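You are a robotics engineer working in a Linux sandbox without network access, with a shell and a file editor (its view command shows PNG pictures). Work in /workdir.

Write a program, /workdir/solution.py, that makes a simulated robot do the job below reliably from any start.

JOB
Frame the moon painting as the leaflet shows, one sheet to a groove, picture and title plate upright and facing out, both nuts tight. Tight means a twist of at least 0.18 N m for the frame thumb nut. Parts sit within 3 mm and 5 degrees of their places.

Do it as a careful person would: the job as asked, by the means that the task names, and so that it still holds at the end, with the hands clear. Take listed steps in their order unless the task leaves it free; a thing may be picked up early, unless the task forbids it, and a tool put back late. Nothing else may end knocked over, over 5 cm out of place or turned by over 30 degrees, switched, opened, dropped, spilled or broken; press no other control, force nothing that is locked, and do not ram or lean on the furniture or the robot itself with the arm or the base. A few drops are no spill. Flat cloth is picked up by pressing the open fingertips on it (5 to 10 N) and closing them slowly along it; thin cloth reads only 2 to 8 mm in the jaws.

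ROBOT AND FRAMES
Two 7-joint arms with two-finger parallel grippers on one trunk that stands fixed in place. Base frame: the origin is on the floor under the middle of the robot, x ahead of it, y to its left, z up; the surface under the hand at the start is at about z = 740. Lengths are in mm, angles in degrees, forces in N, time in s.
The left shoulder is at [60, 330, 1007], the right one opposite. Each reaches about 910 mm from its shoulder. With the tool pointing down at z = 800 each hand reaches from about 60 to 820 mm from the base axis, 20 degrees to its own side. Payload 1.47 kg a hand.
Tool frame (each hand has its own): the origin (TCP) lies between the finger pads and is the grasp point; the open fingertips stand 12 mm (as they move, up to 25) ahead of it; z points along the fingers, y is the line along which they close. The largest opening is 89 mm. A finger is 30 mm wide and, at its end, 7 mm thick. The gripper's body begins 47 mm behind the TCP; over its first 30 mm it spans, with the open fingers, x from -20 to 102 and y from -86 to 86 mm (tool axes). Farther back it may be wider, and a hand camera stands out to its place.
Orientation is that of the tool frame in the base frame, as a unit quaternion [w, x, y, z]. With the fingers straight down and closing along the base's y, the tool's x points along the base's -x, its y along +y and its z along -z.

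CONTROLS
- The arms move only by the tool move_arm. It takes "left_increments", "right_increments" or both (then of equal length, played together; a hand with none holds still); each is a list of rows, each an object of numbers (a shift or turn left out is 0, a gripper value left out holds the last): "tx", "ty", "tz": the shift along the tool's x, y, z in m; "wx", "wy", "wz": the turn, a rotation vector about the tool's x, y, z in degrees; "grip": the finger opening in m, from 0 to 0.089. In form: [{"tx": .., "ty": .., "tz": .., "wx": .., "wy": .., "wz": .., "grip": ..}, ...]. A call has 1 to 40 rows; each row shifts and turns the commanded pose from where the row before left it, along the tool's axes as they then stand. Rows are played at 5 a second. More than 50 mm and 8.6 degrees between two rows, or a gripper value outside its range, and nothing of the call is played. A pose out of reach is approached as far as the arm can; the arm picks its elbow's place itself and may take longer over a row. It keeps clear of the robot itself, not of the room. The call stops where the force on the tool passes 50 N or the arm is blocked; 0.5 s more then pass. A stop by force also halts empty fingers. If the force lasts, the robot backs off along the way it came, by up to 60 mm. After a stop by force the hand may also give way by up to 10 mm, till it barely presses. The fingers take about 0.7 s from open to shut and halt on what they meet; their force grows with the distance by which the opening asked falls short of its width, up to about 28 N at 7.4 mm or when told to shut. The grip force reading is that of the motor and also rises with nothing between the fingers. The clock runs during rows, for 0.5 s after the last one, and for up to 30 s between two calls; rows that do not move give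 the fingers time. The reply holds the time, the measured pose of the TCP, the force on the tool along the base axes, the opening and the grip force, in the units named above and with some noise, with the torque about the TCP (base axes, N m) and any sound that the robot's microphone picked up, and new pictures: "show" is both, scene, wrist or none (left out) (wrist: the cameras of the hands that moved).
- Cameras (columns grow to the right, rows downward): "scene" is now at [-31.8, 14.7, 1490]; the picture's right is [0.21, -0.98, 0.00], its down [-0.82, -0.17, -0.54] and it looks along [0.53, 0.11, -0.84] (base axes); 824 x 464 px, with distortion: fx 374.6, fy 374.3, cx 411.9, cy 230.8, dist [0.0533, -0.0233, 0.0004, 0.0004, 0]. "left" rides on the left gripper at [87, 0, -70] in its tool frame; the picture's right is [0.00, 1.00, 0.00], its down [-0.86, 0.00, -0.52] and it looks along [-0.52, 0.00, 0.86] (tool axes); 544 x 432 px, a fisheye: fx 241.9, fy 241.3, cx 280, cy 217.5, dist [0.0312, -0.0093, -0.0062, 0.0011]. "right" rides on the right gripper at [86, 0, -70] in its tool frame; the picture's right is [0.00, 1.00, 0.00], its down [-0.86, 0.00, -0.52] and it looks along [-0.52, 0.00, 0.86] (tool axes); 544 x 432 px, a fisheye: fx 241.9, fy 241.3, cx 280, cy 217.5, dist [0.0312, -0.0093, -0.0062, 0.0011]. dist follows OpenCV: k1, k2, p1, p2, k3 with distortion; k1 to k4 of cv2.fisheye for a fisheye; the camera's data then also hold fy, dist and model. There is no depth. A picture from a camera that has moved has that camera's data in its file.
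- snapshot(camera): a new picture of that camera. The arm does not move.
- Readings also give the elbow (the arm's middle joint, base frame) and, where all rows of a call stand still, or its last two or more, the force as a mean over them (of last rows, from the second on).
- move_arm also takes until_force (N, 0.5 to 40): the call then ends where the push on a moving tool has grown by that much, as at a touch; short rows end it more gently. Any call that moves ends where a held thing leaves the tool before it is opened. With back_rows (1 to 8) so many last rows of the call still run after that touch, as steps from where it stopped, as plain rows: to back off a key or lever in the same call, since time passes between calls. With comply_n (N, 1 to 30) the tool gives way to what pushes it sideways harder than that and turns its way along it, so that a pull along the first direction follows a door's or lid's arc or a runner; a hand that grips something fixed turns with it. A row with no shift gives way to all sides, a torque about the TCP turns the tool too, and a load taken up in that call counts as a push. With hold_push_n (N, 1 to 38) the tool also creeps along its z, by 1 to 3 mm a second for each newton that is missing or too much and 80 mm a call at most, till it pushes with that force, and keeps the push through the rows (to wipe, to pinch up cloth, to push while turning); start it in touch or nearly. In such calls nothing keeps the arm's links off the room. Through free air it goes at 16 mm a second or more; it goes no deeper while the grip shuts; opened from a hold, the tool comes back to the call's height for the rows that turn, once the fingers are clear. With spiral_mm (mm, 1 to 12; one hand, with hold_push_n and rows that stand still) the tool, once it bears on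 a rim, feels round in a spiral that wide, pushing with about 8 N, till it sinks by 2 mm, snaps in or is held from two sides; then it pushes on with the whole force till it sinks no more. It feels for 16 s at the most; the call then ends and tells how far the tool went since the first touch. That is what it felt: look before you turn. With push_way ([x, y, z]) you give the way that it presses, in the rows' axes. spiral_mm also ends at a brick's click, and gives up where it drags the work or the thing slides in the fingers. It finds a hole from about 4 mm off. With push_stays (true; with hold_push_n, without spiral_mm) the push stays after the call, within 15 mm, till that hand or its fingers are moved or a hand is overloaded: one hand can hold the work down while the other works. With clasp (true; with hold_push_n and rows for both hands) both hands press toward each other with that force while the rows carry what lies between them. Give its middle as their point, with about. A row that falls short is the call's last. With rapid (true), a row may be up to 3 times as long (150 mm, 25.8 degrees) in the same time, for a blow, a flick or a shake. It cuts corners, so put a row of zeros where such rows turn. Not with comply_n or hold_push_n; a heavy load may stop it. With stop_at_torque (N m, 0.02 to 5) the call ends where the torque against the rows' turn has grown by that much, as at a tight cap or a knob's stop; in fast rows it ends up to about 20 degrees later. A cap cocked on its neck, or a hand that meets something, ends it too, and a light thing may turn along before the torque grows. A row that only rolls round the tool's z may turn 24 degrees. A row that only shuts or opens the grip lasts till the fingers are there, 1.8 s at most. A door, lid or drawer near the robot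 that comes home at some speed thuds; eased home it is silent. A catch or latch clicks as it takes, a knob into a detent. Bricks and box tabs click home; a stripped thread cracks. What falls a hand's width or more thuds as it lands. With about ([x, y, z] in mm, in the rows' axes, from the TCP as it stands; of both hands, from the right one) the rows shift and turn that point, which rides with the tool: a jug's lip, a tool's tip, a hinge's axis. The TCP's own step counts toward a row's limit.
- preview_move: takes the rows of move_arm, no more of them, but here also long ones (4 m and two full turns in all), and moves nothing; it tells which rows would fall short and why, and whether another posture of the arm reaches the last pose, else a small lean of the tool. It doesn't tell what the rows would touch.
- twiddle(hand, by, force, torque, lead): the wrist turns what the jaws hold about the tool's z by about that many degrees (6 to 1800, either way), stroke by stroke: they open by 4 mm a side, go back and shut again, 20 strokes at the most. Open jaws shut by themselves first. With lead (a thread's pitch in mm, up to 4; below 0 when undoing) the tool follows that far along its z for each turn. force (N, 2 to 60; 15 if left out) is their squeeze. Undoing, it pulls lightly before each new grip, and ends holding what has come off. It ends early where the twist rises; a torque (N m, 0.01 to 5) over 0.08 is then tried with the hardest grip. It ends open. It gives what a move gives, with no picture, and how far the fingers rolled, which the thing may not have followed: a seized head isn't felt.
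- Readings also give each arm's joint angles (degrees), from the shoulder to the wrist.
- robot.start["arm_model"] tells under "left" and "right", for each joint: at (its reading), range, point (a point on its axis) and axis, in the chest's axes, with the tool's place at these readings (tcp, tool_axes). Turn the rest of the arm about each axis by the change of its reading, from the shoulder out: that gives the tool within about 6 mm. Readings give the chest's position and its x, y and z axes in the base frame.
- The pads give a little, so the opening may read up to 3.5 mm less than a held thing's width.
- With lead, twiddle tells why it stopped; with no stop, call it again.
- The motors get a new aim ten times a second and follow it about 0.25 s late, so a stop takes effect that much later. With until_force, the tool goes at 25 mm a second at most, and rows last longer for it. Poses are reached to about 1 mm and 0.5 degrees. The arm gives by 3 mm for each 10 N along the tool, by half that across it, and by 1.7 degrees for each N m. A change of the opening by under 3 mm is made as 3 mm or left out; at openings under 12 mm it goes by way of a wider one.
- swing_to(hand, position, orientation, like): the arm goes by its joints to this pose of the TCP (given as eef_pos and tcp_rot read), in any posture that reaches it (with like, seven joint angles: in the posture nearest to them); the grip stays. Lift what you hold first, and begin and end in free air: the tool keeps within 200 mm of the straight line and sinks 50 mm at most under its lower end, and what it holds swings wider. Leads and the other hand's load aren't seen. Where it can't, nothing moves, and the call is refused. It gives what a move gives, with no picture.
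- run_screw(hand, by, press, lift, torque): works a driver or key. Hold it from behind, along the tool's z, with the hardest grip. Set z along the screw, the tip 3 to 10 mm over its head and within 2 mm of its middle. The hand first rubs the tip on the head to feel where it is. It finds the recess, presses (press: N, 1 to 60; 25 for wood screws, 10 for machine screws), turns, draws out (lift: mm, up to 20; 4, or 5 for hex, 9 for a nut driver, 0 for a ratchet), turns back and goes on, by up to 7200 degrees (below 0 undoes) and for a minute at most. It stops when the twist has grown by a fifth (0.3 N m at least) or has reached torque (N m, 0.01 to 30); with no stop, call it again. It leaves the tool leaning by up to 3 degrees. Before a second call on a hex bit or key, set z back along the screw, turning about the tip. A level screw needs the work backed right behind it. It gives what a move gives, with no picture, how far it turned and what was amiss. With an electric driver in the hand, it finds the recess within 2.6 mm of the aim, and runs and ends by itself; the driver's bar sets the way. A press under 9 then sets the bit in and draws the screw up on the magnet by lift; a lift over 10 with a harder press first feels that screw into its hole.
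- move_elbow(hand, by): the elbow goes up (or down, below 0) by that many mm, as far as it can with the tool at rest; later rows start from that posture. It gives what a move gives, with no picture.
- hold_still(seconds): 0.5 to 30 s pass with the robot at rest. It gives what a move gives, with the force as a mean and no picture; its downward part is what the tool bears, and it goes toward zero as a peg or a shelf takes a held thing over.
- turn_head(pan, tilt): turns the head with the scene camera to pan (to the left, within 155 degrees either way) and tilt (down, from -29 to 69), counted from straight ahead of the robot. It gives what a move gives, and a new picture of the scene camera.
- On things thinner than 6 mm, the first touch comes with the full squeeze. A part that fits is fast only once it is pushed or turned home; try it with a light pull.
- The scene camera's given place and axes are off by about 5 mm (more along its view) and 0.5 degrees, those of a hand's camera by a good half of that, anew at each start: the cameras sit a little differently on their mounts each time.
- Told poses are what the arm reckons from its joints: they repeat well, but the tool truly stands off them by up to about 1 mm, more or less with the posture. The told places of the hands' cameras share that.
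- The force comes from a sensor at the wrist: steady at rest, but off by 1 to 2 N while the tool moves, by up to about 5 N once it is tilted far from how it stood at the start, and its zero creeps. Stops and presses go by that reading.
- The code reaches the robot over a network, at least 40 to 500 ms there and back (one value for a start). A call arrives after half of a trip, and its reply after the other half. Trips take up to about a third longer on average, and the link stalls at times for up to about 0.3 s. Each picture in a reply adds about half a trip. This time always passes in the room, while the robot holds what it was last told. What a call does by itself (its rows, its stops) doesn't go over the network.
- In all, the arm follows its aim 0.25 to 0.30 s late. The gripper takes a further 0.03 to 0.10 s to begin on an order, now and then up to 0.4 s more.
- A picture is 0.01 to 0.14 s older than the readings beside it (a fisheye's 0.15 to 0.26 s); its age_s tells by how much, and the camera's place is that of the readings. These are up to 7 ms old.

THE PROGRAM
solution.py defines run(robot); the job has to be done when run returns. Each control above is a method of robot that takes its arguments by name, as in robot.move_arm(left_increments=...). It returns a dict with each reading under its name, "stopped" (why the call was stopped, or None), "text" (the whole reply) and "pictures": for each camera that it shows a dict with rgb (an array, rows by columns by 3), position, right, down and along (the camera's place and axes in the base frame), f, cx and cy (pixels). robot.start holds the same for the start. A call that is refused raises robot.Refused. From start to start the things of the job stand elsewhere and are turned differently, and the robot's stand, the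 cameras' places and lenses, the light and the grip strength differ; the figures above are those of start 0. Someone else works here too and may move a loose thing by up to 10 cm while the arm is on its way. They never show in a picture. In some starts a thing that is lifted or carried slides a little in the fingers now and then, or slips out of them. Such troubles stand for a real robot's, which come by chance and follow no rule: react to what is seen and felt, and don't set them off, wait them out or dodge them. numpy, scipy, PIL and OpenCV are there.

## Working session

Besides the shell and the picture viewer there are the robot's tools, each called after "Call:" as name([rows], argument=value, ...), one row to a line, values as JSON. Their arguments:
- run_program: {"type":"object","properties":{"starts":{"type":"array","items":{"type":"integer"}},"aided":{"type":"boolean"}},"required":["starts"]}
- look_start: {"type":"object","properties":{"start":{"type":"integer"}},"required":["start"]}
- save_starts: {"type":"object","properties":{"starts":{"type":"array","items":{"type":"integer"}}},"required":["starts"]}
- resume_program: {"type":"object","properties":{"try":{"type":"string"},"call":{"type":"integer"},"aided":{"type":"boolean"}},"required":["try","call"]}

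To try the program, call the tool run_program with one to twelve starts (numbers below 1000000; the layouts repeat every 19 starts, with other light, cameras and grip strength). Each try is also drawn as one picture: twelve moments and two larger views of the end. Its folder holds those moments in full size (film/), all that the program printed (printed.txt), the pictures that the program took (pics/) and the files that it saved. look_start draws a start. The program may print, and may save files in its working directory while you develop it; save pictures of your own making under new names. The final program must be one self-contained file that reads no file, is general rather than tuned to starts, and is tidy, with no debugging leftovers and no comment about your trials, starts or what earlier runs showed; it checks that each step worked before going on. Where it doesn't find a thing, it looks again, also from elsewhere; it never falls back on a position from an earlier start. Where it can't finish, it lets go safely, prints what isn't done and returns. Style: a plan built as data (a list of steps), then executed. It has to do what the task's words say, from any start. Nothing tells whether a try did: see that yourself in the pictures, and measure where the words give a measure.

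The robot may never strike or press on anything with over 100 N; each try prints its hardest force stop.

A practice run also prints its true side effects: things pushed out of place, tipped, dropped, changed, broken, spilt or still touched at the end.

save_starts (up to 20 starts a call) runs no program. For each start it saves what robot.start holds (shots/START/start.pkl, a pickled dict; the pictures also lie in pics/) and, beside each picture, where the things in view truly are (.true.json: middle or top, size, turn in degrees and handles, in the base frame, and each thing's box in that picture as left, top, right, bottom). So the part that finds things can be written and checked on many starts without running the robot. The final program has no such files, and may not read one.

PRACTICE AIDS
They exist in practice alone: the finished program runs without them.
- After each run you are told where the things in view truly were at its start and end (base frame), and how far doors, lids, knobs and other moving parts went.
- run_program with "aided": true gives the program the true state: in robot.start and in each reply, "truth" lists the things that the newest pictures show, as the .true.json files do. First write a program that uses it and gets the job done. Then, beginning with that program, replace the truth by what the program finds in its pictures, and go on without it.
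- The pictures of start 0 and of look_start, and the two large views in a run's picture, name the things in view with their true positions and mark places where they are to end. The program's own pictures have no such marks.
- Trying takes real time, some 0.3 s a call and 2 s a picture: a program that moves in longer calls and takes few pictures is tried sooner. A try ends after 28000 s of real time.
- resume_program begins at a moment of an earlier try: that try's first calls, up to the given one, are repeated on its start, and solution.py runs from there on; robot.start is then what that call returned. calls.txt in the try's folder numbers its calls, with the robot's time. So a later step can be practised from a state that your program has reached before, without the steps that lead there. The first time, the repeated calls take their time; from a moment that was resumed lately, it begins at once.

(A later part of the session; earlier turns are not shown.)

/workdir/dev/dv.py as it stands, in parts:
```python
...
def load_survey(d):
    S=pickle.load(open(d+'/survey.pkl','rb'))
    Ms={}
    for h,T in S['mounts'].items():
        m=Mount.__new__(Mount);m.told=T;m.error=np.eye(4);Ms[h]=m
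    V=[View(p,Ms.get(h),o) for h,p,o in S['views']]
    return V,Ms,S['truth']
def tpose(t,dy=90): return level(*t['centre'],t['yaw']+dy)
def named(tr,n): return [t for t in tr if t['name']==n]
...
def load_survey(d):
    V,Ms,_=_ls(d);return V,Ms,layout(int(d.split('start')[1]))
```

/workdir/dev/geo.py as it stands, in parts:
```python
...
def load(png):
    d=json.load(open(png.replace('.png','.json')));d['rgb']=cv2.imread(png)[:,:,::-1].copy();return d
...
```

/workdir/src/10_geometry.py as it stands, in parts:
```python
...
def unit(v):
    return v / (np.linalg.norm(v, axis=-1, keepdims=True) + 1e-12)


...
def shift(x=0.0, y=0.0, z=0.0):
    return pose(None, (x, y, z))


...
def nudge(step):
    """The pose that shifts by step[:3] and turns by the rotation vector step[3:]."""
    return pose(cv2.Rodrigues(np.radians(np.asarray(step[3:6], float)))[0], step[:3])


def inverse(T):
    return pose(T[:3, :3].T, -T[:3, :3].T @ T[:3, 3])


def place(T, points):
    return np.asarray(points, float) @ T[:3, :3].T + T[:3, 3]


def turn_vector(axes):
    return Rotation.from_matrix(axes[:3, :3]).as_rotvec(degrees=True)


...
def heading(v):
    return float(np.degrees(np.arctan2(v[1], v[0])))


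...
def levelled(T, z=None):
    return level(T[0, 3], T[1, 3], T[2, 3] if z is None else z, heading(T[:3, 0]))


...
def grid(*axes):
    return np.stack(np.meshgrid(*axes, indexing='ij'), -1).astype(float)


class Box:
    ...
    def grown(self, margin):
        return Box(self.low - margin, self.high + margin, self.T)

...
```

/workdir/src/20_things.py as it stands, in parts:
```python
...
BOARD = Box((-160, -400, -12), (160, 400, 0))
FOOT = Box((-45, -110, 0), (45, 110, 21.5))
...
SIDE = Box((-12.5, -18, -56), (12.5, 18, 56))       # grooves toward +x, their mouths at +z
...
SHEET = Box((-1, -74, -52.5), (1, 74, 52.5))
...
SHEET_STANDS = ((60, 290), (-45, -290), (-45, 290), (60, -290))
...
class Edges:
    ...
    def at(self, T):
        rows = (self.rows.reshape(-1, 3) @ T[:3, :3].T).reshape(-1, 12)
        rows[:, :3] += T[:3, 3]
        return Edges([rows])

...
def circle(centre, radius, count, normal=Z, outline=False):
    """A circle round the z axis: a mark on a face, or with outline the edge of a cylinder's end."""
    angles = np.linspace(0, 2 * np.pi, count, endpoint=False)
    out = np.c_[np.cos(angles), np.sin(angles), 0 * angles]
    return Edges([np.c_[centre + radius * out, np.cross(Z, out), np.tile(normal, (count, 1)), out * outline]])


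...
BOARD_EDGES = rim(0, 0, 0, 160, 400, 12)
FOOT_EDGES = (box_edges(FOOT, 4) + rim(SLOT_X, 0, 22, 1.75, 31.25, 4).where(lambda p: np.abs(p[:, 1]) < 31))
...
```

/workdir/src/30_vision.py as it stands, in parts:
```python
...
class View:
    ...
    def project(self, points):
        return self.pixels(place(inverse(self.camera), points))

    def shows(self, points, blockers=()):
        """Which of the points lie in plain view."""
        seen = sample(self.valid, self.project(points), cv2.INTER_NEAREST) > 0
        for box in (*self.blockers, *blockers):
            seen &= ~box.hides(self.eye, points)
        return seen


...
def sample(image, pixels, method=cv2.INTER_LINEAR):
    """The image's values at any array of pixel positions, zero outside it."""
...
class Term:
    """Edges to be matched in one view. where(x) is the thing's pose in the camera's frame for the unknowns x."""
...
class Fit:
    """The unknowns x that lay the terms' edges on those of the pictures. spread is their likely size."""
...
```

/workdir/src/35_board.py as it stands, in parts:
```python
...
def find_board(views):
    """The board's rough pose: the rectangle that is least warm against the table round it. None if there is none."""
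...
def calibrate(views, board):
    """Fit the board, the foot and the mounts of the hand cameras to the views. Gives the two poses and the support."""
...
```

View /workdir/pics/m.png

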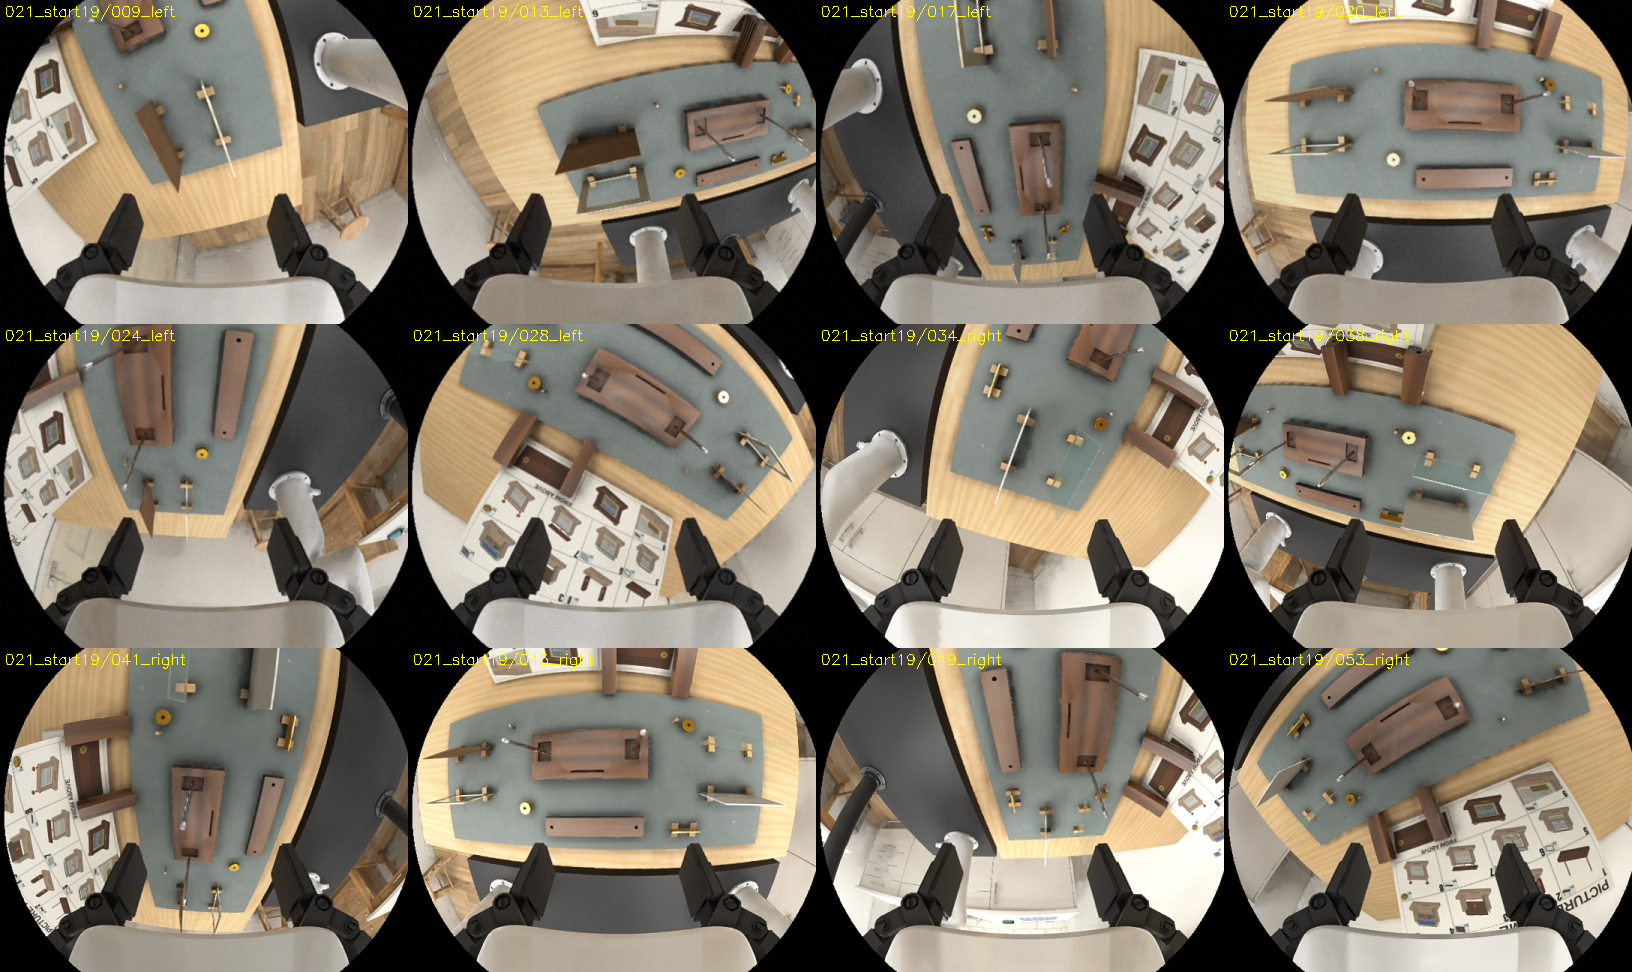

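Call:
run_program(starts=[21,23,24,25,26,27,30,33,34,35], aided=true)

```text
start 21: the program ran to its end; ended at 86 s after 46 calls; force stops 0; side effects: none; picture: runs/022_start21/film.png
truly, at the start (base frame, mm): frame foot middle [464.0, 81.0, 829.0], turned -91.0 degrees; grooved frame side middle [653.0, -74.0, 788.0], turned 175.0 degrees; grooved frame side middle [437.0, -93.0, 808.0], turned 142.0 degrees; backing board middle [495.0, 371.0, 808.0], turned -91.0 degrees; moon painting middle [387.0, -208.0, 808.0], turned -91.0 degrees; window mount middle [395.0, 372.0, 808.0], turned -91.0 degrees; acrylic pane middle [492.0, -209.0, 808.0], turned -91.0 degrees; frame top rail middle [349.0, 83.0, 759.0], turned -91.0 degrees; title plate middle [316.0, -107.0, 767.0], turned -91.0 degrees; frame thumb nut middle [449.0, 223.0, 759.0], turned -109.0 degrees; frame thumb nut middle [574.0, 10.0, 759.0], turned 177.0 degrees; picture frame board middle [434.0, 82.0, 757.0], turned -91.0 degrees; picture frame leaflet middle [782.0, 74.0, 873.0], turned -99.0 degrees
truly, at the end (base frame, mm): frame foot middle [464.0, 81.0, 829.0], turned -91.0 degrees; grooved frame side middle [653.0, -74.0, 788.0], turned 175.0 degrees; grooved frame side middle [437.0, -93.0, 808.0], turned 142.0 degrees; backing board middle [495.0, 371.0, 808.0], turned -91.0 degrees; moon painting middle [387.0, -208.0, 808.0], turned -91.0 degrees; window mount middle [395.0, 372.0, 808.0], turned -91.0 degrees; acrylic pane middle [492.0, -209.0, 808.0], turned -91.0 degrees; frame top rail middle [349.0, 83.0, 759.0], turned -91.0 degrees; title plate middle [316.0, -107.0, 767.0], turned -91.0 degrees; frame thumb nut middle [449.0, 223.0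, 759.0], turned -109.0 degrees; frame thumb nut middle [574.0, 10.0, 759.0], turned 177.0 degrees
grip 16.7

start 23: the program ran to its end; ended at 80 s after 46 calls; force stops 0; side effects: none; picture: runs/022_start23/film.png
truly, at the start (base frame, mm): frame foot middle [465.0, 110.0, 829.0], turned -90.0 degrees; grooved frame side middle [563.0, 323.0, 808.0], turned 174.0 degrees; grooved frame side middle [499.0, -65.0, 808.0], turned 6.0 degrees; backing board middle [492.0, 400.0, 808.0], turned -90.0 degrees; moon painting middle [392.0, -180.0, 808.0], turned -90.0 degrees; window mount middle [392.0, 400.0, 808.0], turned -90.0 degrees; acrylic pane middle [497.0, -180.0, 808.0], turned -90.0 degrees; frame top rail middle [370.0, 76.0, 759.0], turned -94.0 degrees; title plate middle [320.0, -80.0, 767.0], turned -90.0 degrees; frame thumb nut middle [414.0, 284.0, 759.0], turned -105.0 degrees; frame thumb nut middle [263.0, -30.0, 749.0], turned -72.0 degrees; picture frame board middle [435.0, 110.0, 757.0], turned -90.0 degrees
truly, at the end (base frame, mm): frame foot middle [465.0, 110.0, 829.0], turned -90.0 degrees; grooved frame side middle [563.0, 323.0, 808.0], turned 174.0 degrees; grooved frame side middle [499.0, -65.0, 808.0], turned 6.0 degrees; backing board middle [492.0, 400.0, 808.0], turned -90.0 degrees; moon painting middle [392.0, -180.0, 808.0], turned -90.0 degrees; window mount middle [392.0, 400.0, 808.0], turned -90.0 degrees; acrylic pane middle [497.0, -180.0, 808.0], turned -90.0 degrees; frame top rail middle [370.0, 76.0, 759.0], turned -94.0 degrees; title plate middle [320.0, -80.0, 767.0], turned -90.0 degrees; frame thumb nut middle [414.0, 284.0, 759.0], turned -105.0 degrees; frame thumb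 nut middle [263.0, -30.0, 749.0], turned -72.0 degrees
grip 22.7

start 24: the program ran to its end; ended at 79 s after 46 calls; force stops 0; side effects: none; picture: runs/022_start24/film.png
truly, at the start (base frame, mm): frame foot middle [456.0, 88.0, 829.0], turned -90.0 degrees; grooved frame side middle [299.0, 312.0, 808.0], turned 98.0 degrees; grooved frame side middle [576.0, 124.0, 808.0], turned 85.0 degrees; backing board middle [485.0, 378.0, 808.0], turned -90.0 degrees; moon painting middle [380.0, -201.0, 808.0], turned -90.0 degrees; window mount middle [385.0, 379.0, 808.0], turned -90.0 degrees; acrylic pane middle [486.0, -202.0, 808.0], turned -90.0 degrees; frame top rail middle [341.0, 89.0, 759.0], turned -90.0 degrees; title plate middle [309.0, -101.0, 767.0], turned -90.0 degrees; frame thumb nut middle [364.0, 235.0, 759.0], turned -34.0 degrees; frame thumb nut middle [258.0, 76.0, 753.0], turned -34.0 degrees; picture frame board middle [426.0, 88.0, 757.0], turned -90.0 degrees; picture frame leaflet middle [740.0, 118.0, 873.0], turned -91.0 degrees
truly, at the end (base frame, mm): frame foot middle [456.0, 88.0, 829.0], turned -90.0 degrees; grooved frame side middle [299.0, 312.0, 808.0], turned 98.0 degrees; grooved frame side middle [576.0, 124.0, 808.0], turned 85.0 degrees; backing board middle [485.0, 378.0, 808.0], turned -90.0 degrees; moon painting middle [380.0, -201.0, 808.0], turned -90.0 degrees; window mount middle [385.0, 379.0, 808.0], turned -90.0 degrees; acrylic pane middle [486.0, -202.0, 808.0], turned -90.0 degrees; frame top rail middle [341.0, 89.0, 759.0], turned -90.0 degrees; title plate middle [309.0, -101.0, 767.0], turned -90.0 degrees; frame thumb nut middle [364.0, 235.0, 759.0], turned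 -34.0 degrees; frame thumb nut middle [258.0, 76.0, 753.0], turned -34.0 degrees
grip 22.5

start 25: the program ran to its end; ended at 78 s after 46 calls; force stops 0; side effects: none; picture: runs/022_start25/film.png
truly, at the start (base frame, mm): frame foot middle [516.0, 165.0, 829.0], turned -89.0 degrees; grooved frame side middle [624.0, 196.0, 808.0], turned 159.0 degrees; grooved frame side middle [553.0, 13.0, 808.0], turned -2.0 degrees; backing board middle [537.0, 455.0, 808.0], turned -89.0 degrees; moon painting middle [448.0, -126.0, 808.0], turned -89.0 degrees; window mount middle [437.0, 454.0, 808.0], turned -89.0 degrees; acrylic pane middle [553.0, -124.0, 808.0], turned -89.0 degrees; frame top rail middle [401.0, 163.0, 759.0], turned -89.0 degrees; title plate middle [374.0, -28.0, 767.0], turned -89.0 degrees; frame thumb nut middle [434.0, 326.0, 759.0], turned -133.0 degrees; frame thumb nut middle [656.0, 113.0, 751.0], turned 86.0 degrees; picture frame board middle [486.0, 164.0, 757.0], turned -89.0 degrees
truly, at the end (base frame, mm): frame foot middle [516.0, 165.0, 829.0], turned -89.0 degrees; grooved frame side middle [624.0, 196.0, 808.0], turned 159.0 degrees; grooved frame side middle [553.0, 13.0, 808.0], turned -2.0 degrees; backing board middle [537.0, 455.0, 808.0], turned -89.0 degrees; moon painting middle [448.0, -126.0, 808.0], turned -89.0 degrees; window mount middle [437.0, 454.0, 808.0], turned -89.0 degrees; acrylic pane middle [553.0, -124.0, 808.0], turned -89.0 degrees; frame top rail middle [401.0, 163.0, 759.0], turned -89.0 degrees; title plate middle [374.0, -28.0, 767.0], turned -89.0 degrees; frame thumb nut middle [434.0, 326.0, 759.0], turned -133.0 degrees; frame thumb nut middle [656.0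, 113.0, 751.0], turned 86.0 degrees
grip 16.2

start 26: the program ran to its end; ended at 86 s after 46 calls; force stops 0; side effects: none; picture: runs/022_start26/film.png
truly, at the start (base frame, mm): frame foot middle [515.0, 218.0, 829.0], turned -91.0 degrees; grooved frame side middle [689.0, 102.0, 785.0], turned 167.0 degrees; grooved frame side middle [342.0, 206.0, 808.0], turned -149.0 degrees; backing board middle [545.0, 508.0, 808.0], turned -91.0 degrees; moon painting middle [439.0, -71.0, 808.0], turned -91.0 degrees; window mount middle [446.0, 509.0, 808.0], turned -91.0 degrees; acrylic pane middle [544.0, -72.0, 808.0], turned -91.0 degrees; frame top rail middle [400.0, 219.0, 759.0], turned -91.0 degrees; title plate middle [368.0, 30.0, 767.0], turned -91.0 degrees; frame thumb nut middle [413.0, 371.0, 759.0], turned 83.0 degrees; frame thumb nut middle [507.0, 16.0, 759.0], turned 99.0 degrees; picture frame board middle [485.0, 218.0, 757.0], turned -91.0 degrees
truly, at the end (base frame, mm): frame foot middle [515.0, 218.0, 829.0], turned -91.0 degrees; grooved frame side middle [689.0, 102.0, 785.0], turned 167.0 degrees; grooved frame side middle [342.0, 206.0, 808.0], turned -149.0 degrees; backing board middle [545.0, 508.0, 808.0], turned -91.0 degrees; moon painting middle [439.0, -71.0, 808.0], turned -91.0 degrees; window mount middle [446.0, 509.0, 808.0], turned -91.0 degrees; acrylic pane middle [544.0, -72.0, 808.0], turned -91.0 degrees; frame top rail middle [400.0, 219.0, 759.0], turned -91.0 degrees; title plate middle [368.0, 30.0, 767.0], turned -91.0 degrees; frame thumb nut middle [413.0, 371.0, 759.0], turned 83.0 degrees; frame thumb nut middle [507.0, 16.0, 759.0], turned 99.0 degrees
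grip 21.8

start 27: the program ran to its end; ended at 80 s after 46 calls; force stops 0; side effects: none; picture: runs/022_start27/film.png
truly, at the start (base frame, mm): frame foot middle [412.0, 159.0, 829.0], turned -90.0 degrees; grooved frame side middle [240.0, 359.0, 808.0], turned -53.0 degrees; grooved frame side middle [598.0, 91.0, 762.0], turned -116.0 degrees; backing board middle [438.0, 449.0, 808.0], turned -90.0 degrees; moon painting middle [340.0, -131.0, 808.0], turned -90.0 degrees; window mount middle [338.0, 449.0, 808.0], turned -90.0 degrees; acrylic pane middle [445.0, -131.0, 808.0], turned -90.0 degrees; frame top rail middle [299.0, 167.0, 759.0], turned -109.0 degrees; title plate middle [267.0, -32.0, 767.0], turned -90.0 degrees; frame thumb nut middle [342.0, 315.0, 759.0], turned -112.0 degrees; frame thumb nut middle [529.0, 256.0, 759.0], turned 143.0 degrees; picture frame board middle [382.0, 159.0, 757.0], turned -90.0 degrees; picture frame leaflet middle [734.0, 171.0, 873.0], turned -80.0 degrees
truly, at the end (base frame, mm): frame foot middle [412.0, 159.0, 829.0], turned -90.0 degrees; grooved frame side middle [240.0, 359.0, 808.0], turned -53.0 degrees; grooved frame side middle [598.0, 91.0, 762.0], turned -116.0 degrees; backing board middle [438.0, 449.0, 808.0], turned -90.0 degrees; moon painting middle [340.0, -131.0, 808.0], turned -90.0 degrees; window mount middle [338.0, 449.0, 808.0], turned -90.0 degrees; acrylic pane middle [445.0, -131.0, 808.0], turned -90.0 degrees; frame top rail middle [299.0, 167.0, 759.0], turned -109.0 degrees; title plate middle [267.0, -32.0, 767.0], turned -90.0 degrees; frame thumb nut middle [342.0, 315.0, 759.0], turned -112.0 degrees; frame thumb nut middle [529.0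, 256.0, 759.0], turned 143.0 degrees
grip 22.3

start 30: the program ran to its end; ended at 82 s after 46 calls; force stops 0; side effects: none; picture: runs/022_start30/film.png
truly, at the start (base frame, mm): frame foot middle [526.0, 263.0, 829.0], turned -89.0 degrees; grooved frame side middle [550.0, 104.0, 808.0], turned -134.0 degrees; grooved frame side middle [346.0, 231.0, 808.0], turned -102.0 degrees; backing board middle [549.0, 554.0, 808.0], turned -89.0 degrees; moon painting middle [457.0, -27.0, 808.0], turned -89.0 degrees; window mount middle [449.0, 553.0, 808.0], turned -89.0 degrees; acrylic pane middle [562.0, -26.0, 808.0], turned -89.0 degrees; frame top rail middle [411.0, 262.0, 759.0], turned -89.0 degrees; title plate middle [383.0, 72.0, 767.0], turned -89.0 degrees; frame thumb nut middle [417.0, 426.0, 759.0], turned 162.0 degrees; frame thumb nut middle [628.0, 182.0, 759.0], turned 41.0 degrees; picture frame board middle [496.0, 263.0, 757.0], turned -89.0 degrees; picture frame leaflet middle [822.0, 331.0, 873.0], turned -80.0 degrees
truly, at the end (base frame, mm): frame foot middle [526.0, 263.0, 829.0], turned -89.0 degrees; grooved frame side middle [550.0, 104.0, 808.0], turned -134.0 degrees; grooved frame side middle [346.0, 231.0, 808.0], turned -102.0 degrees; backing board middle [549.0, 554.0, 808.0], turned -89.0 degrees; moon painting middle [457.0, -27.0, 808.0], turned -89.0 degrees; window mount middle [449.0, 553.0, 808.0], turned -89.0 degrees; acrylic pane middle [562.0, -26.0, 808.0], turned -89.0 degrees; frame top rail middle [411.0, 262.0, 759.0], turned -89.0 degrees; title plate middle [383.0, 72.0, 767.0], turned -89.0 degrees; frame thumb nut middle [417.0, 426.0, 759.0], turned 162.0 degrees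; frame thumb nut middle [628.0, 182.0, 759.0], turned 41.0 degrees
grip 17.5

start 33: the program ran to its end; ended at 80 s after 46 calls; force stops 0; side effects: none; picture: runs/022_start33/film.png
truly, at the start (base frame, mm): frame foot middle [415.0, 104.0, 829.0], turned -90.0 degrees; grooved frame side middle [498.0, 385.0, 808.0], turned -120.0 degrees; grooved frame side middle [393.0, -64.0, 808.0], turned -113.0 degrees; backing board middle [443.0, 394.0, 808.0], turned -90.0 degrees; moon painting middle [342.0, -186.0, 808.0], turned -90.0 degrees; window mount middle [343.0, 394.0, 808.0], turned -90.0 degrees; acrylic pane middle [447.0, -186.0, 808.0], turned -90.0 degrees; frame top rail middle [294.0, 64.0, 759.0], turned -97.0 degrees; title plate middle [270.0, -86.0, 767.0], turned -90.0 degrees; frame thumb nut middle [316.0, 195.0, 759.0], turned 134.0 degrees; frame thumb nut middle [531.0, 95.0, 759.0], turned -118.0 degrees; picture frame board middle [385.0, 104.0, 757.0], turned -90.0 degrees; picture frame leaflet middle [699.0, 115.0, 873.0], turned -96.0 degrees
truly, at the end (base frame, mm): frame foot middle [415.0, 104.0, 829.0], turned -90.0 degrees; grooved frame side middle [498.0, 385.0, 808.0], turned -120.0 degrees; grooved frame side middle [393.0, -64.0, 808.0], turned -113.0 degrees; backing board middle [443.0, 394.0, 808.0], turned -90.0 degrees; moon painting middle [342.0, -186.0, 808.0], turned -90.0 degrees; window mount middle [343.0, 394.0, 808.0], turned -90.0 degrees; acrylic pane middle [447.0, -186.0, 808.0], turned -90.0 degrees; frame top rail middle [294.0, 64.0, 759.0], turned -97.0 degrees; title plate middle [270.0, -86.0, 767.0], turned -90.0 degrees; frame thumb nut middle [316.0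, 195.0, 759.0], turned 134.0 degrees; frame thumb nut middle [531.0, 95.0, 759.0], turned -118.0 degrees
grip 23.0

start 34: the program ran to its end; ended at 85 s after 46 calls; force stops 0; side effects: none; picture: runs/022_start34/film.png
truly, at the start (base frame, mm): frame foot middle [470.0, 101.0, 829.0], turned -88.0 degrees; grooved frame side middle [335.0, 397.0, 808.0], turned -164.0 degrees; grooved frame side middle [293.0, 10.0, 808.0], turned 100.0 degrees; backing board middle [487.0, 392.0, 808.0], turned -88.0 degrees; moon painting middle [407.0, -192.0, 808.0], turned -88.0 degrees; window mount middle [387.0, 388.0, 808.0], turned -88.0 degrees; acrylic pane middle [513.0, -188.0, 808.0], turned -88.0 degrees; frame top rail middle [350.0, 130.0, 759.0], turned 91.0 degrees; title plate middle [332.0, -94.0, 767.0], turned -88.0 degrees; frame thumb nut middle [453.0, 257.0, 759.0], turned 9.0 degrees; frame thumb nut middle [412.0, -43.0, 759.0], turned 63.0 degrees; picture frame board middle [440.0, 100.0, 757.0], turned -88.0 degrees; picture frame leaflet middle [742.0, 66.0, 873.0], turned -90.0 degrees
truly, at the end (base frame, mm): frame foot middle [470.0, 101.0, 829.0], turned -88.0 degrees; grooved frame side middle [335.0, 397.0, 808.0], turned -164.0 degrees; grooved frame side middle [293.0, 10.0, 808.0], turned 100.0 degrees; backing board middle [487.0, 392.0, 808.0], turned -88.0 degrees; moon painting middle [407.0, -192.0, 808.0], turned -88.0 degrees; window mount middle [387.0, 388.0, 808.0], turned -88.0 degrees; acrylic pane middle [513.0, -188.0, 808.0], turned -88.0 degrees; frame top rail middle [350.0, 130.0, 759.0], turned 91.0 degrees; title plate middle [332.0, -94.0, 767.0], turned -88.0 degrees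; frame thumb nut middle [453.0, 257.0, 759.0], turned 9.0 degrees; frame thumb nut middle [412.0, -43.0, 759.0], turned 63.0 degrees
grip 22.8

start 35: the program ran to its end; ended at 78 s after 46 calls; force stops 0; side effects: none; picture: runs/022_start35/film.png
truly, at the start (base frame, mm): frame foot middle [515.0, 110.0, 829.0], turned -90.0 degrees; grooved frame side middle [720.0, -72.0, 758.0], turned -97.0 degrees; grooved frame side middle [634.0, 207.0, 808.0], turned -100.0 degrees; backing board middle [542.0, 400.0, 808.0], turned -90.0 degrees; moon painting middle [442.0, -180.0, 808.0], turned -90.0 degrees; window mount middle [442.0, 400.0, 808.0], turned -90.0 degrees; acrylic pane middle [547.0, -180.0, 808.0], turned -90.0 degrees; frame top rail middle [392.0, 63.0, 759.0], turned -68.0 degrees; title plate middle [370.0, -80.0, 767.0], turned -90.0 degrees; frame thumb nut middle [376.0, 276.0, 759.0], turned 80.0 degrees; frame thumb nut middle [313.0, 215.0, 750.0], turned 16.0 degrees; picture frame board middle [485.0, 110.0, 757.0], turned -90.0 degrees; picture frame leaflet middle [780.0, 217.0, 873.0], turned -87.0 degrees
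truly, at the end (base frame, mm): frame foot middle [515.0, 110.0, 829.0], turned -90.0 degrees; grooved frame side middle [720.0, -72.0, 758.0], turned -97.0 degrees; grooved frame side middle [634.0, 207.0, 808.0], turned -100.0 degrees; backing board middle [542.0, 400.0, 808.0], turned -90.0 degrees; moon painting middle [442.0, -180.0, 808.0], turned -90.0 degrees; window mount middle [442.0, 400.0, 808.0], turned -90.0 degrees; acrylic pane middle [547.0, -180.0, 808.0], turned -90.0 degrees; frame top rail middle [392.0, 63.0, 759.0], turned -68.0 degrees; title plate middle [370.0, -80.0, 767.0], turned -90.0 degrees; frame thumb nut middle [376.0, 276.0, 759.0], turned 80.0 degrees; frame thumb nut middle [313.0, 215.0, 750.0], turned 16.0 degrees
grip 22.4
```

```bash
cd /workdir && cat >> dev/dv.py <<'EOF'
SURVEYS={int(d.split('start')[1]):d for d in sorted(glob.glob('/workdir/runs/02[12]_start*'))}
def calibrated(s,redo=False):
    d=SURVEYS[s];V,Ms,tr=load_survey(d);W=[v for v in V if v.mount]
    if redo or not os.path.exists(d+'/cal.pkl'):
        B0=find_board(W);B,F,sup=calibrate(W,B0)
        pickle.dump((B,F,sup,{k:m.error for k,m in Ms.items()},B0),open(d+'/cal.pkl','wb'))
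    B,F,sup,E,B0=pickle.load(open(d+'/cal.pkl','rb'))
    for k in E: Ms[k].error=E[k]
    return dict(V=W,Ms=Ms,tr=tr,B=B,F=F,sup=sup,B0=B0,scene=V[0])
def xyz(T): return np.r_[T[:3,3],heading(T[:3,0])]
EOF
cat > dev/t_cal.py <<'EOF'
from dv import *
import time
from multiprocessing import Pool
def one(s):
    t=time.time();c=calibrated(s,True);T=levelled(tpose(named(c['tr'],'picture frame board')[0]),752)
    e=lambda m:np.r_[m.error[:3,3],turn_vector(m.error)]
    print(s,'%.2f'%c['sup'],'B0',xyz(c['B0'])-xyz(T),'B',xyz(c['B'])-xyz(T),'F',xyz(inverse(c['B'])@c['F']),'L',e(c['Ms']['left']),'R',e(c['Ms']['right']),'%.0fs'%(time.time()-t))
np.set_printoptions(precision=1)
Pool(2).map(one,list(SURVEYS))
EOF
cd dev; export OMP_NUM_THREADS=1; python3 t_cal.py
```

```text
21 0.93 B0 [-2. -5.  0.  0.] B [-1.1 -0.1 -0.8  0.1] F [30.   0.4  0.  -0.1] L [ 1.7  2.1 -3.5 -0.2  0.1 -0. ] R [-2.5 -1.4  2.1  0.1 -0.4  0.4] 5s
23 0.90 B0 [-3.  2.  0.  0.] B [-1.1  0.5 -0.4 -0.2] F [29.8 -0.1  0.  -0. ] L [ 0.4 -0.   4.6 -0.   0.3 -0. ] R [ 2.3  0.2 -4.7 -0.2  0.   0.2] 5s
26 0.89 B0 [-1.  6.  0.  0.] B [-0.8  1.6 -0.6  0.2] F [30.  -0.2  0.  -0.1] L [ 2.7 -1.  -1.7  0.2 -0.  -0.1] R [ 4.   1.2 -0.3 -0.3  0.1 -0.2] 5s
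27 0.90 B0 [-2.  1.  0.  0.] B [-0.7  0.8 -1.1  0.1] F [30.  -0.1  0.  -0. ] L [ 0.9 -0.9 -0.5 -0.1 -0.2  0.3] R [ 3.4 -2.1  7.4 -0.3  0.   0.2] 5s
34 0.91 B0 [0. 0. 0. 0.] B [ 1.6 -0.8  0.2 -0. ] F [29.8  0.2  0.  -0. ] L [ 1.1 -0.9 -2.9  0.3  0.1 -0.3] R [ 0.7 -2.4  0.3 -0.1  0.5 -0. ] 5s
35 0.90 B0 [-1.  2.  0.  0.] B [-0.4  0.6 -0.5  0. ] F [29.8 -0.3  0.  -0. ] L [-0.   3.1  3.2 -0.2  0.  -0.1] R [ 2.4 -0.6  1.9 -0.2  0.4  0.1] 4s
19 0.90 B0 [0. 0. 0. 0.] B [ 0.7  0.2 -0.9 -0.1] F [30.   0.1  0.  -0. ] L [ 3.  -0.2 -1.6 -0.2  0.5 -0.1] R [ 1.1 -0.3 -1.7 -0.   0.1 -0.4] 5s
20 0.83 B0 [0. 1. 0. 0.] B [ 1.   1.2 -0.6  0.5] F [29.9 -0.4  0.  -0. ] L [ 3.6  0.4  4.2 -0.4 -0.2  0. ] R [ 0.7 -1.2 -1.9 -0.1  0.2  0.1] 5s
24 0.85 B0 [2. 4. 0. 0.] B [ 1.8  1.5 -0.3 -0.1] F [29.9  0.1  0.  -0.1] L [ 0.1  0.2 -1.3  0.2  0.2 -0.3] R [-0.1 -0.4  1.3 -0.2  0.4 -0.5] 4s
25 0.91 B0 [2. 4. 0. 0.] B [-0.3  3.1 -2.  -0.1] F [29.8 -0.9  0.  -0. ] L [-2.4 -0.3  2.  -0.3 -0.   0.3] R [ 3.3 -0.8  1.1 -0.5  0.2  0.1] 5s
30 0.86 B0 [0. 1. 0. 0.] B [ 0.4  0.9 -1.8 -0.3] F [29.8  0.2  0.   0. ] L [ 0.8 -0.3  2.6  0.1 -0.1  0.3] R [ 0.1  0.4  5.8  0.1  0.3 -0.1] 4s
33 0.90 B0 [-1.  0.  0.  0.] B [-0.7 -0.6  0.2 -0.2] F [30.  0.  0. -0.] L [ 1.1  0.9 -7.8 -0.3 -0.2 -0.2] R [ 2.   0.  -0.7 -0.3 -0.3  0.3] 5s
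```

```bash
cd /workdir/dev && cat > t_cal2.py <<'EOF'
from dv import *
for s in (25,20,24):
    c=calibrated(s);B,F=c['B'],c['F']
    standing=[FOOT.at(F)]+[SHEET.at(B@shift(*st,56)).grown(5) for st in SHEET_STANDS]
    print(s)
    for v in c['V']:
        P=shift(*v.tool[:3,3])
        cam=lambda x: inverse(P@nudge(x)@inverse(P)@v.camera)
        f=Fit([Term(v,BOARD_EDGES,lambda x:cam(x)@B,standing),Term(v,FOOT_EDGES,lambda x:cam(x)@F,standing[1:])],[3,3,3,1,1,1],(4,3,2,2))
        print('  ',v.tool[:3,3].round(),'%.2f'%f.support,f.x,f.doubt)
EOF
python3 t_cal2.py
```

```text
25
   [ 446.  433. 1022.] 0.86 [ 0.92  1.24 -0.22 -0.01  0.17  0.08] [1.7  1.76 0.67 0.29 0.29 0.16]
   [ 585.  407. 1032.] 0.91 [ 0.5   1.45  0.25 -0.12 -0.01 -0.04] [1.17 1.18 0.89 0.17 0.24 0.11]
   [488. 285. 991.] 0.98 [ 0.57  1.39 -0.05 -0.02  0.13  0.04] [0.92 0.67 0.52 0.11 0.19 0.08]
   [ 408.  224. 1002.] 0.99 [-0.58  0.6  -0.25  0.02  0.01 -0.  ] [0.94 0.68 0.49 0.09 0.19 0.07]
   [ 410.  153. 1012.] 0.79 [-0.13  0.09 -0.06 -0.   -0.    0.04] [1.15 0.94 0.63 0.15 0.23 0.11]
   [ 589.  157. 1032.] 0.98 [-0.6   1.19  0.03 -0.19  0.09 -0.1 ] [1.2  0.9  0.66 0.15 0.24 0.09]
   [ 453. -106. 1021.] 0.80 [ 0.26 -0.43 -0.44 -0.    0.11 -0.04] [1.71 1.88 0.77 0.3  0.3  0.17]
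   [ 593.  -72. 1032.] 0.84 [ 0.53 -0.74  0.26  0.01  0.09 -0.02] [1.16 1.6  0.96 0.2  0.23 0.12]
   [493.  46. 991.] 0.93 [-0.07 -1.15 -0.03 -0.02 -0.11  0.01] [0.91 0.85 0.52 0.1  0.19 0.08]
   [ 409.  104. 1002.] 0.98 [ 0.5  -0.66 -0.11 -0.05 -0.01 -0.03] [0.96 0.71 0.49 0.09 0.19 0.07]
   [ 386.  141. 1012.] 0.93 [ 0.26 -0.05 -0.14 -0.04  0.   -0.02] [1.2  1.1  0.8  0.17 0.25 0.13]
   [ 528.  117. 1032.] 0.96 [ 0.96 -0.87  0.93 -0.03  0.04  0.06] [1.32 1.01 0.58 0.17 0.25 0.11]
20
   [ 520.  374. 1021.] 0.82 [0.41 0.53 0.1  0.07 0.11 0.13] [1.74 1.79 0.72 0.3  0.3  0.18]
   [ 659.  343. 1032.] 0.90 [ 1.21  2.11 -0.94 -0.14  0.15 -0.05] [1.29 1.29 0.99 0.2  0.27 0.11]
   [556. 224. 992.] 0.84 [ 0.72  1.32 -0.5  -0.12  0.07 -0.07] [1.25 0.85 0.95 0.19 0.29 0.12]
   [ 477.  167. 1002.] 0.81 [-1.12 -0.    0.03  0.05 -0.21  0.04] [1.11 1.02 0.93 0.17 0.25 0.11]
   [ 474.   96. 1012.] 0.69 [-0.35 -0.64 -0.08  0.08 -0.04  0.09] [1.19 1.06 0.71 0.19 0.24 0.15]
   [ 654.   91. 1032.] 0.93 [ 0.92  0.26  0.32  0.    0.12 -0.04] [1.37 0.85 0.6  0.15 0.28 0.09]
   [ 508. -163. 1022.] 0.79 [ 0.27 -0.67 -0.2  -0.06  0.02 -0.05] [1.72 1.84 0.74 0.3  0.3  0.17]
   [ 651. -136. 1032.] 0.80 [ 0.28 -0.74  0.11  0.06 -0.01 -0.04] [1.25 1.61 1.02 0.2  0.26 0.12]
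   [555. -15. 992.] 0.96 [-0.33 -1.56 -0.15 -0.01 -0.01  0.03] [0.93 0.78 0.52 0.1  0.19 0.08]
   [ 475.   48. 1003.] 0.98 [-0.31 -0.52 -0.01  0.03 -0.04 -0.04] [0.88 0.66 0.47 0.09 0.18 0.07]
   [ 454.   95. 1011.] 0.84 [-0.76 -0.93  0.26 -0.04 -0.03  0.06] [1.1  1.09 0.9  0.17 0.23 0.13]
   [ 578.   56. 1031.] 0.89 [ 0.2  -0.85  0.64  0.08  0.1   0.07] [1.25 1.01 0.59 0.17 0.24 0.11]
24
   [ 395.  366. 1022.] 0.81 [ 0.23  0.9  -0.3  -0.07  0.12  0.06] [1.74 1.83 0.73 0.3  0.3  0.16]
   [ 535.  336. 1031.] 0.89 [ 0.13  2.19 -0.01 -0.12  0.04 -0.04] [1.2  1.31 0.93 0.18 0.25 0.11]
   [434. 217. 991.] 0.97 [ 0.9   1.55  0.08 -0.09 -0.03  0.03] [0.98 0.71 0.55 0.11 0.21 0.08]
   [ 355.  156. 1003.] 0.98 [ 0.89 -0.39  0.28  0.12 -0.05 -0.02] [0.93 0.7  0.5  0.09 0.19 0.07]
   [ 355.   86. 1012.] 0.75 [ 0.98 -0.31 -0.01 -0.1   0.07  0.1 ] [1.14 1.07 0.63 0.16 0.23 0.14]
   [ 535.   85. 1032.] 0.96 [ 1.03  1.84  0.2  -0.14 -0.05 -0.08] [1.18 0.87 0.6  0.14 0.24 0.09]
   [ 393. -171. 1021.] 0.81 [ 1.97 -1.09  0.38 -0.18  0.15 -0.04] [1.74 1.77 0.68 0.3  0.3  0.17]
   [ 537. -141. 1032.] 0.82 [ 0.44 -0.3  -0.    0.06  0.07 -0.06] [1.21 1.53 0.95 0.2  0.25 0.12]
   [436. -25. 991.] 0.92 [-0.41  1.18 -0.35 -0.42  0.06  0.05] [0.97 0.8  0.52 0.11 0.2  0.09]
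   [ 358.   38. 1002.] 0.95 [-0.94  0.21 -0.33 -0.1   0.04  0.02] [0.87 0.7  0.49 0.1  0.18 0.07]
   [ 354.  108. 1011.] 0.82 [-0.12 -0.09 -0.16 -0.26  0.13  0.04] [1.11 0.84 0.62 0.14 0.22 0.11]
   [ 534.  107. 1031.] 0.99 [ 0.51  1.3  -0.88 -0.19  0.48  0.03] [1.13 0.83 0.63 0.15 0.23 0.08]
```

```bash
cd /workdir/dev && cat > t_col.py <<'EOF'
from dv import *
import collections
S=collections.defaultdict(list)
def faces(box,eye,sp):
    out=[]
    for i in range(3):
        for sg in (0,1):
            lo,hi=box.low+3,box.high-3; lo=np.minimum(lo,hi)
            ax=[np.arange(lo[k],hi[k]+.1,sp) if k!=i else [(box.low,box.high)[sg][i]] for k in range(3)]
            p=place(box.T,grid(*ax).reshape(-1,3)); n=box.T[:3,i]*(2*sg-1)
            if unit(eye-p.mean(0))@n>0.3: out.append(p)
    return np.vstack(out) if out else np.zeros((0,3))
for s in SURVEYS:
    c=calibrated(s);B,F,tr=c['B'],c['F'],c['tr']
    T=levelled(tpose(named(tr,'picture frame board')[0]),752);D=shift(*(B[:3,3]-T[:3,3]))
    sides=[SIDE.at(D@tpose(t,0)) for t in named(tr,'grooved frame side') if t['tilt']==0]
    sheets=[SHEET.at(B@shift(*st,56)) for st in SHEET_STANDS]
    blk=[b.grown(5) for b in sheets]
    for v in c['V']:
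        bp=place(B,grid(np.arange(-150,151,15),np.arange(-390,391,15),[0]).reshape(-1,3)); bp=bp[v.shows(bp)]
        ref=np.median(sample(v.rgb,v.project(bp)),0)
        def add(k,p,b=()):
            p=p[v.shows(p,b)]
            if len(p): S[k].append(np.c_[(sample(v.rgb,v.project(p))+6.)/(ref+6),sample(v.rgb,v.project(p)).max(1)])
        allb=blk+[b.grown(4) for b in sides]+[FOOT.at(F).grown(4)]
        add('board',bp[::3],allb)
        tp_=place(B,grid([-190,-175,175],np.arange(-390,391,15),[-12]).reshape(-1,3)); add('table',tp_,allb+[BOARD.at(B)])
        for b in sides: add('side',faces(b,v.eye,6),blk)
        add('foot',faces(FOOT.at(F),v.eye,14),blk)
        add('backing',faces(sheets[0],v.eye,14),blk[1:])
        for t in named(tr,'frame thumb nut'):
            if t['tilt']==0:
                a=np.linspace(0,6.28,12);P=D@tpose(t); add('nut',place(P,np.c_[8*np.cos(a),8*np.sin(a),7+0*a]),allb)
                d=heading(v.eye-P[:3,3])+np.linspace(-50,50,6)
                if unit(v.eye-P[:3,3])[2]<0.8: add('nutside',P[:3,3]+np.c_[13*np.cos(np.radians(d)),13*np.sin(np.radians(d)),0*d],allb)
        for st in SHEET_STANDS:
            add('stand',place(B@shift(*st),grid([-6,6],[-40,40],[12]).reshape(-1,3)))
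col=dict(board=(0,255,0),table=(255,255,255),side=(0,0,255),foot=(255,0,255),backing=(255,128,0),nut=(0,255,255),nutside=(0,150,255),stand=(255,255,0))
im=np.zeros((600,1800,3),np.uint8)
for k in col:
    a=np.vstack(S[k]);a=a[np.random.permutation(len(a))[:2500]];l=np.log(a[:,:3]);rg,gb,L=l[:,0]-l[:,1],l[:,1]-l[:,2],l[:,1]
    print(k,len(a),'rg',np.percentile(rg,[2,10,50,90,98]),'gb',np.percentile(gb,[2,10,50,90,98]),'L',np.percentile(L,[2,10,50,90,98]))
    for o,(x,y) in enumerate(((rg*500+100,550-gb*300),(rg*500+100,200-L*200),(gb*300+50,200-L*200))):
        for p,q in zip(x,y):
            if 0<p<599: cv2.circle(im,(int(p)+600*o,int(q)),1,col[k],-1)
for i,k in enumerate(col): cv2.putText(im,k,(5,15+16*i),0,0.5,col[k])
cv2.imwrite('../pics/m.png',im)
EOF
python3 t_col.py
```

```text
board 2500 rg [-0.06 -0.05 -0.03  0.04  0.23] gb [-0.04 -0.03 -0.01  0.03  0.2 ] L [-0.58 -0.19  0.03  0.14  0.22]
table 2500 rg [0.03 0.08 0.18 0.21 0.25] gb [0.   0.15 0.22 0.28 0.31] L [-0.13  0.13  0.33  0.46  0.53]
side 2500 rg [0.05 0.16 0.31 0.43 0.57] gb [0.02 0.08 0.23 0.38 0.58] L [-1.87 -1.44 -0.86 -0.27  0.01]
foot 2500 rg [0.09 0.16 0.23 0.3  0.34] gb [0.02 0.05 0.11 0.17 0.23] L [-0.88 -0.53 -0.22 -0.04  0.06]
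backing 2500 rg [-0.01  0.02  0.27  0.32  0.35] gb [0.   0.03 0.26 0.36 0.4 ] L [-1.22 -0.98 -0.46  0.21  0.46]
nut 2418 rg [-0.01  0.01  0.19  0.38  0.42] gb [-0.06  0.08  0.77  1.17  1.31] L [-0.49 -0.34  0.36  0.64  0.75]
nutside 430 rg [0.04 0.05 0.1  0.16 0.22] gb [0.13 0.18 0.33 0.53 0.69] L [-0.77 -0.65 -0.55 -0.4  -0.28]
stand 1656 rg [-0.    0.05  0.13  0.27  0.31] gb [-0.    0.04  0.16  0.33  0.39] L [-1.26 -0.8  -0.25  0.17  0.38]
```

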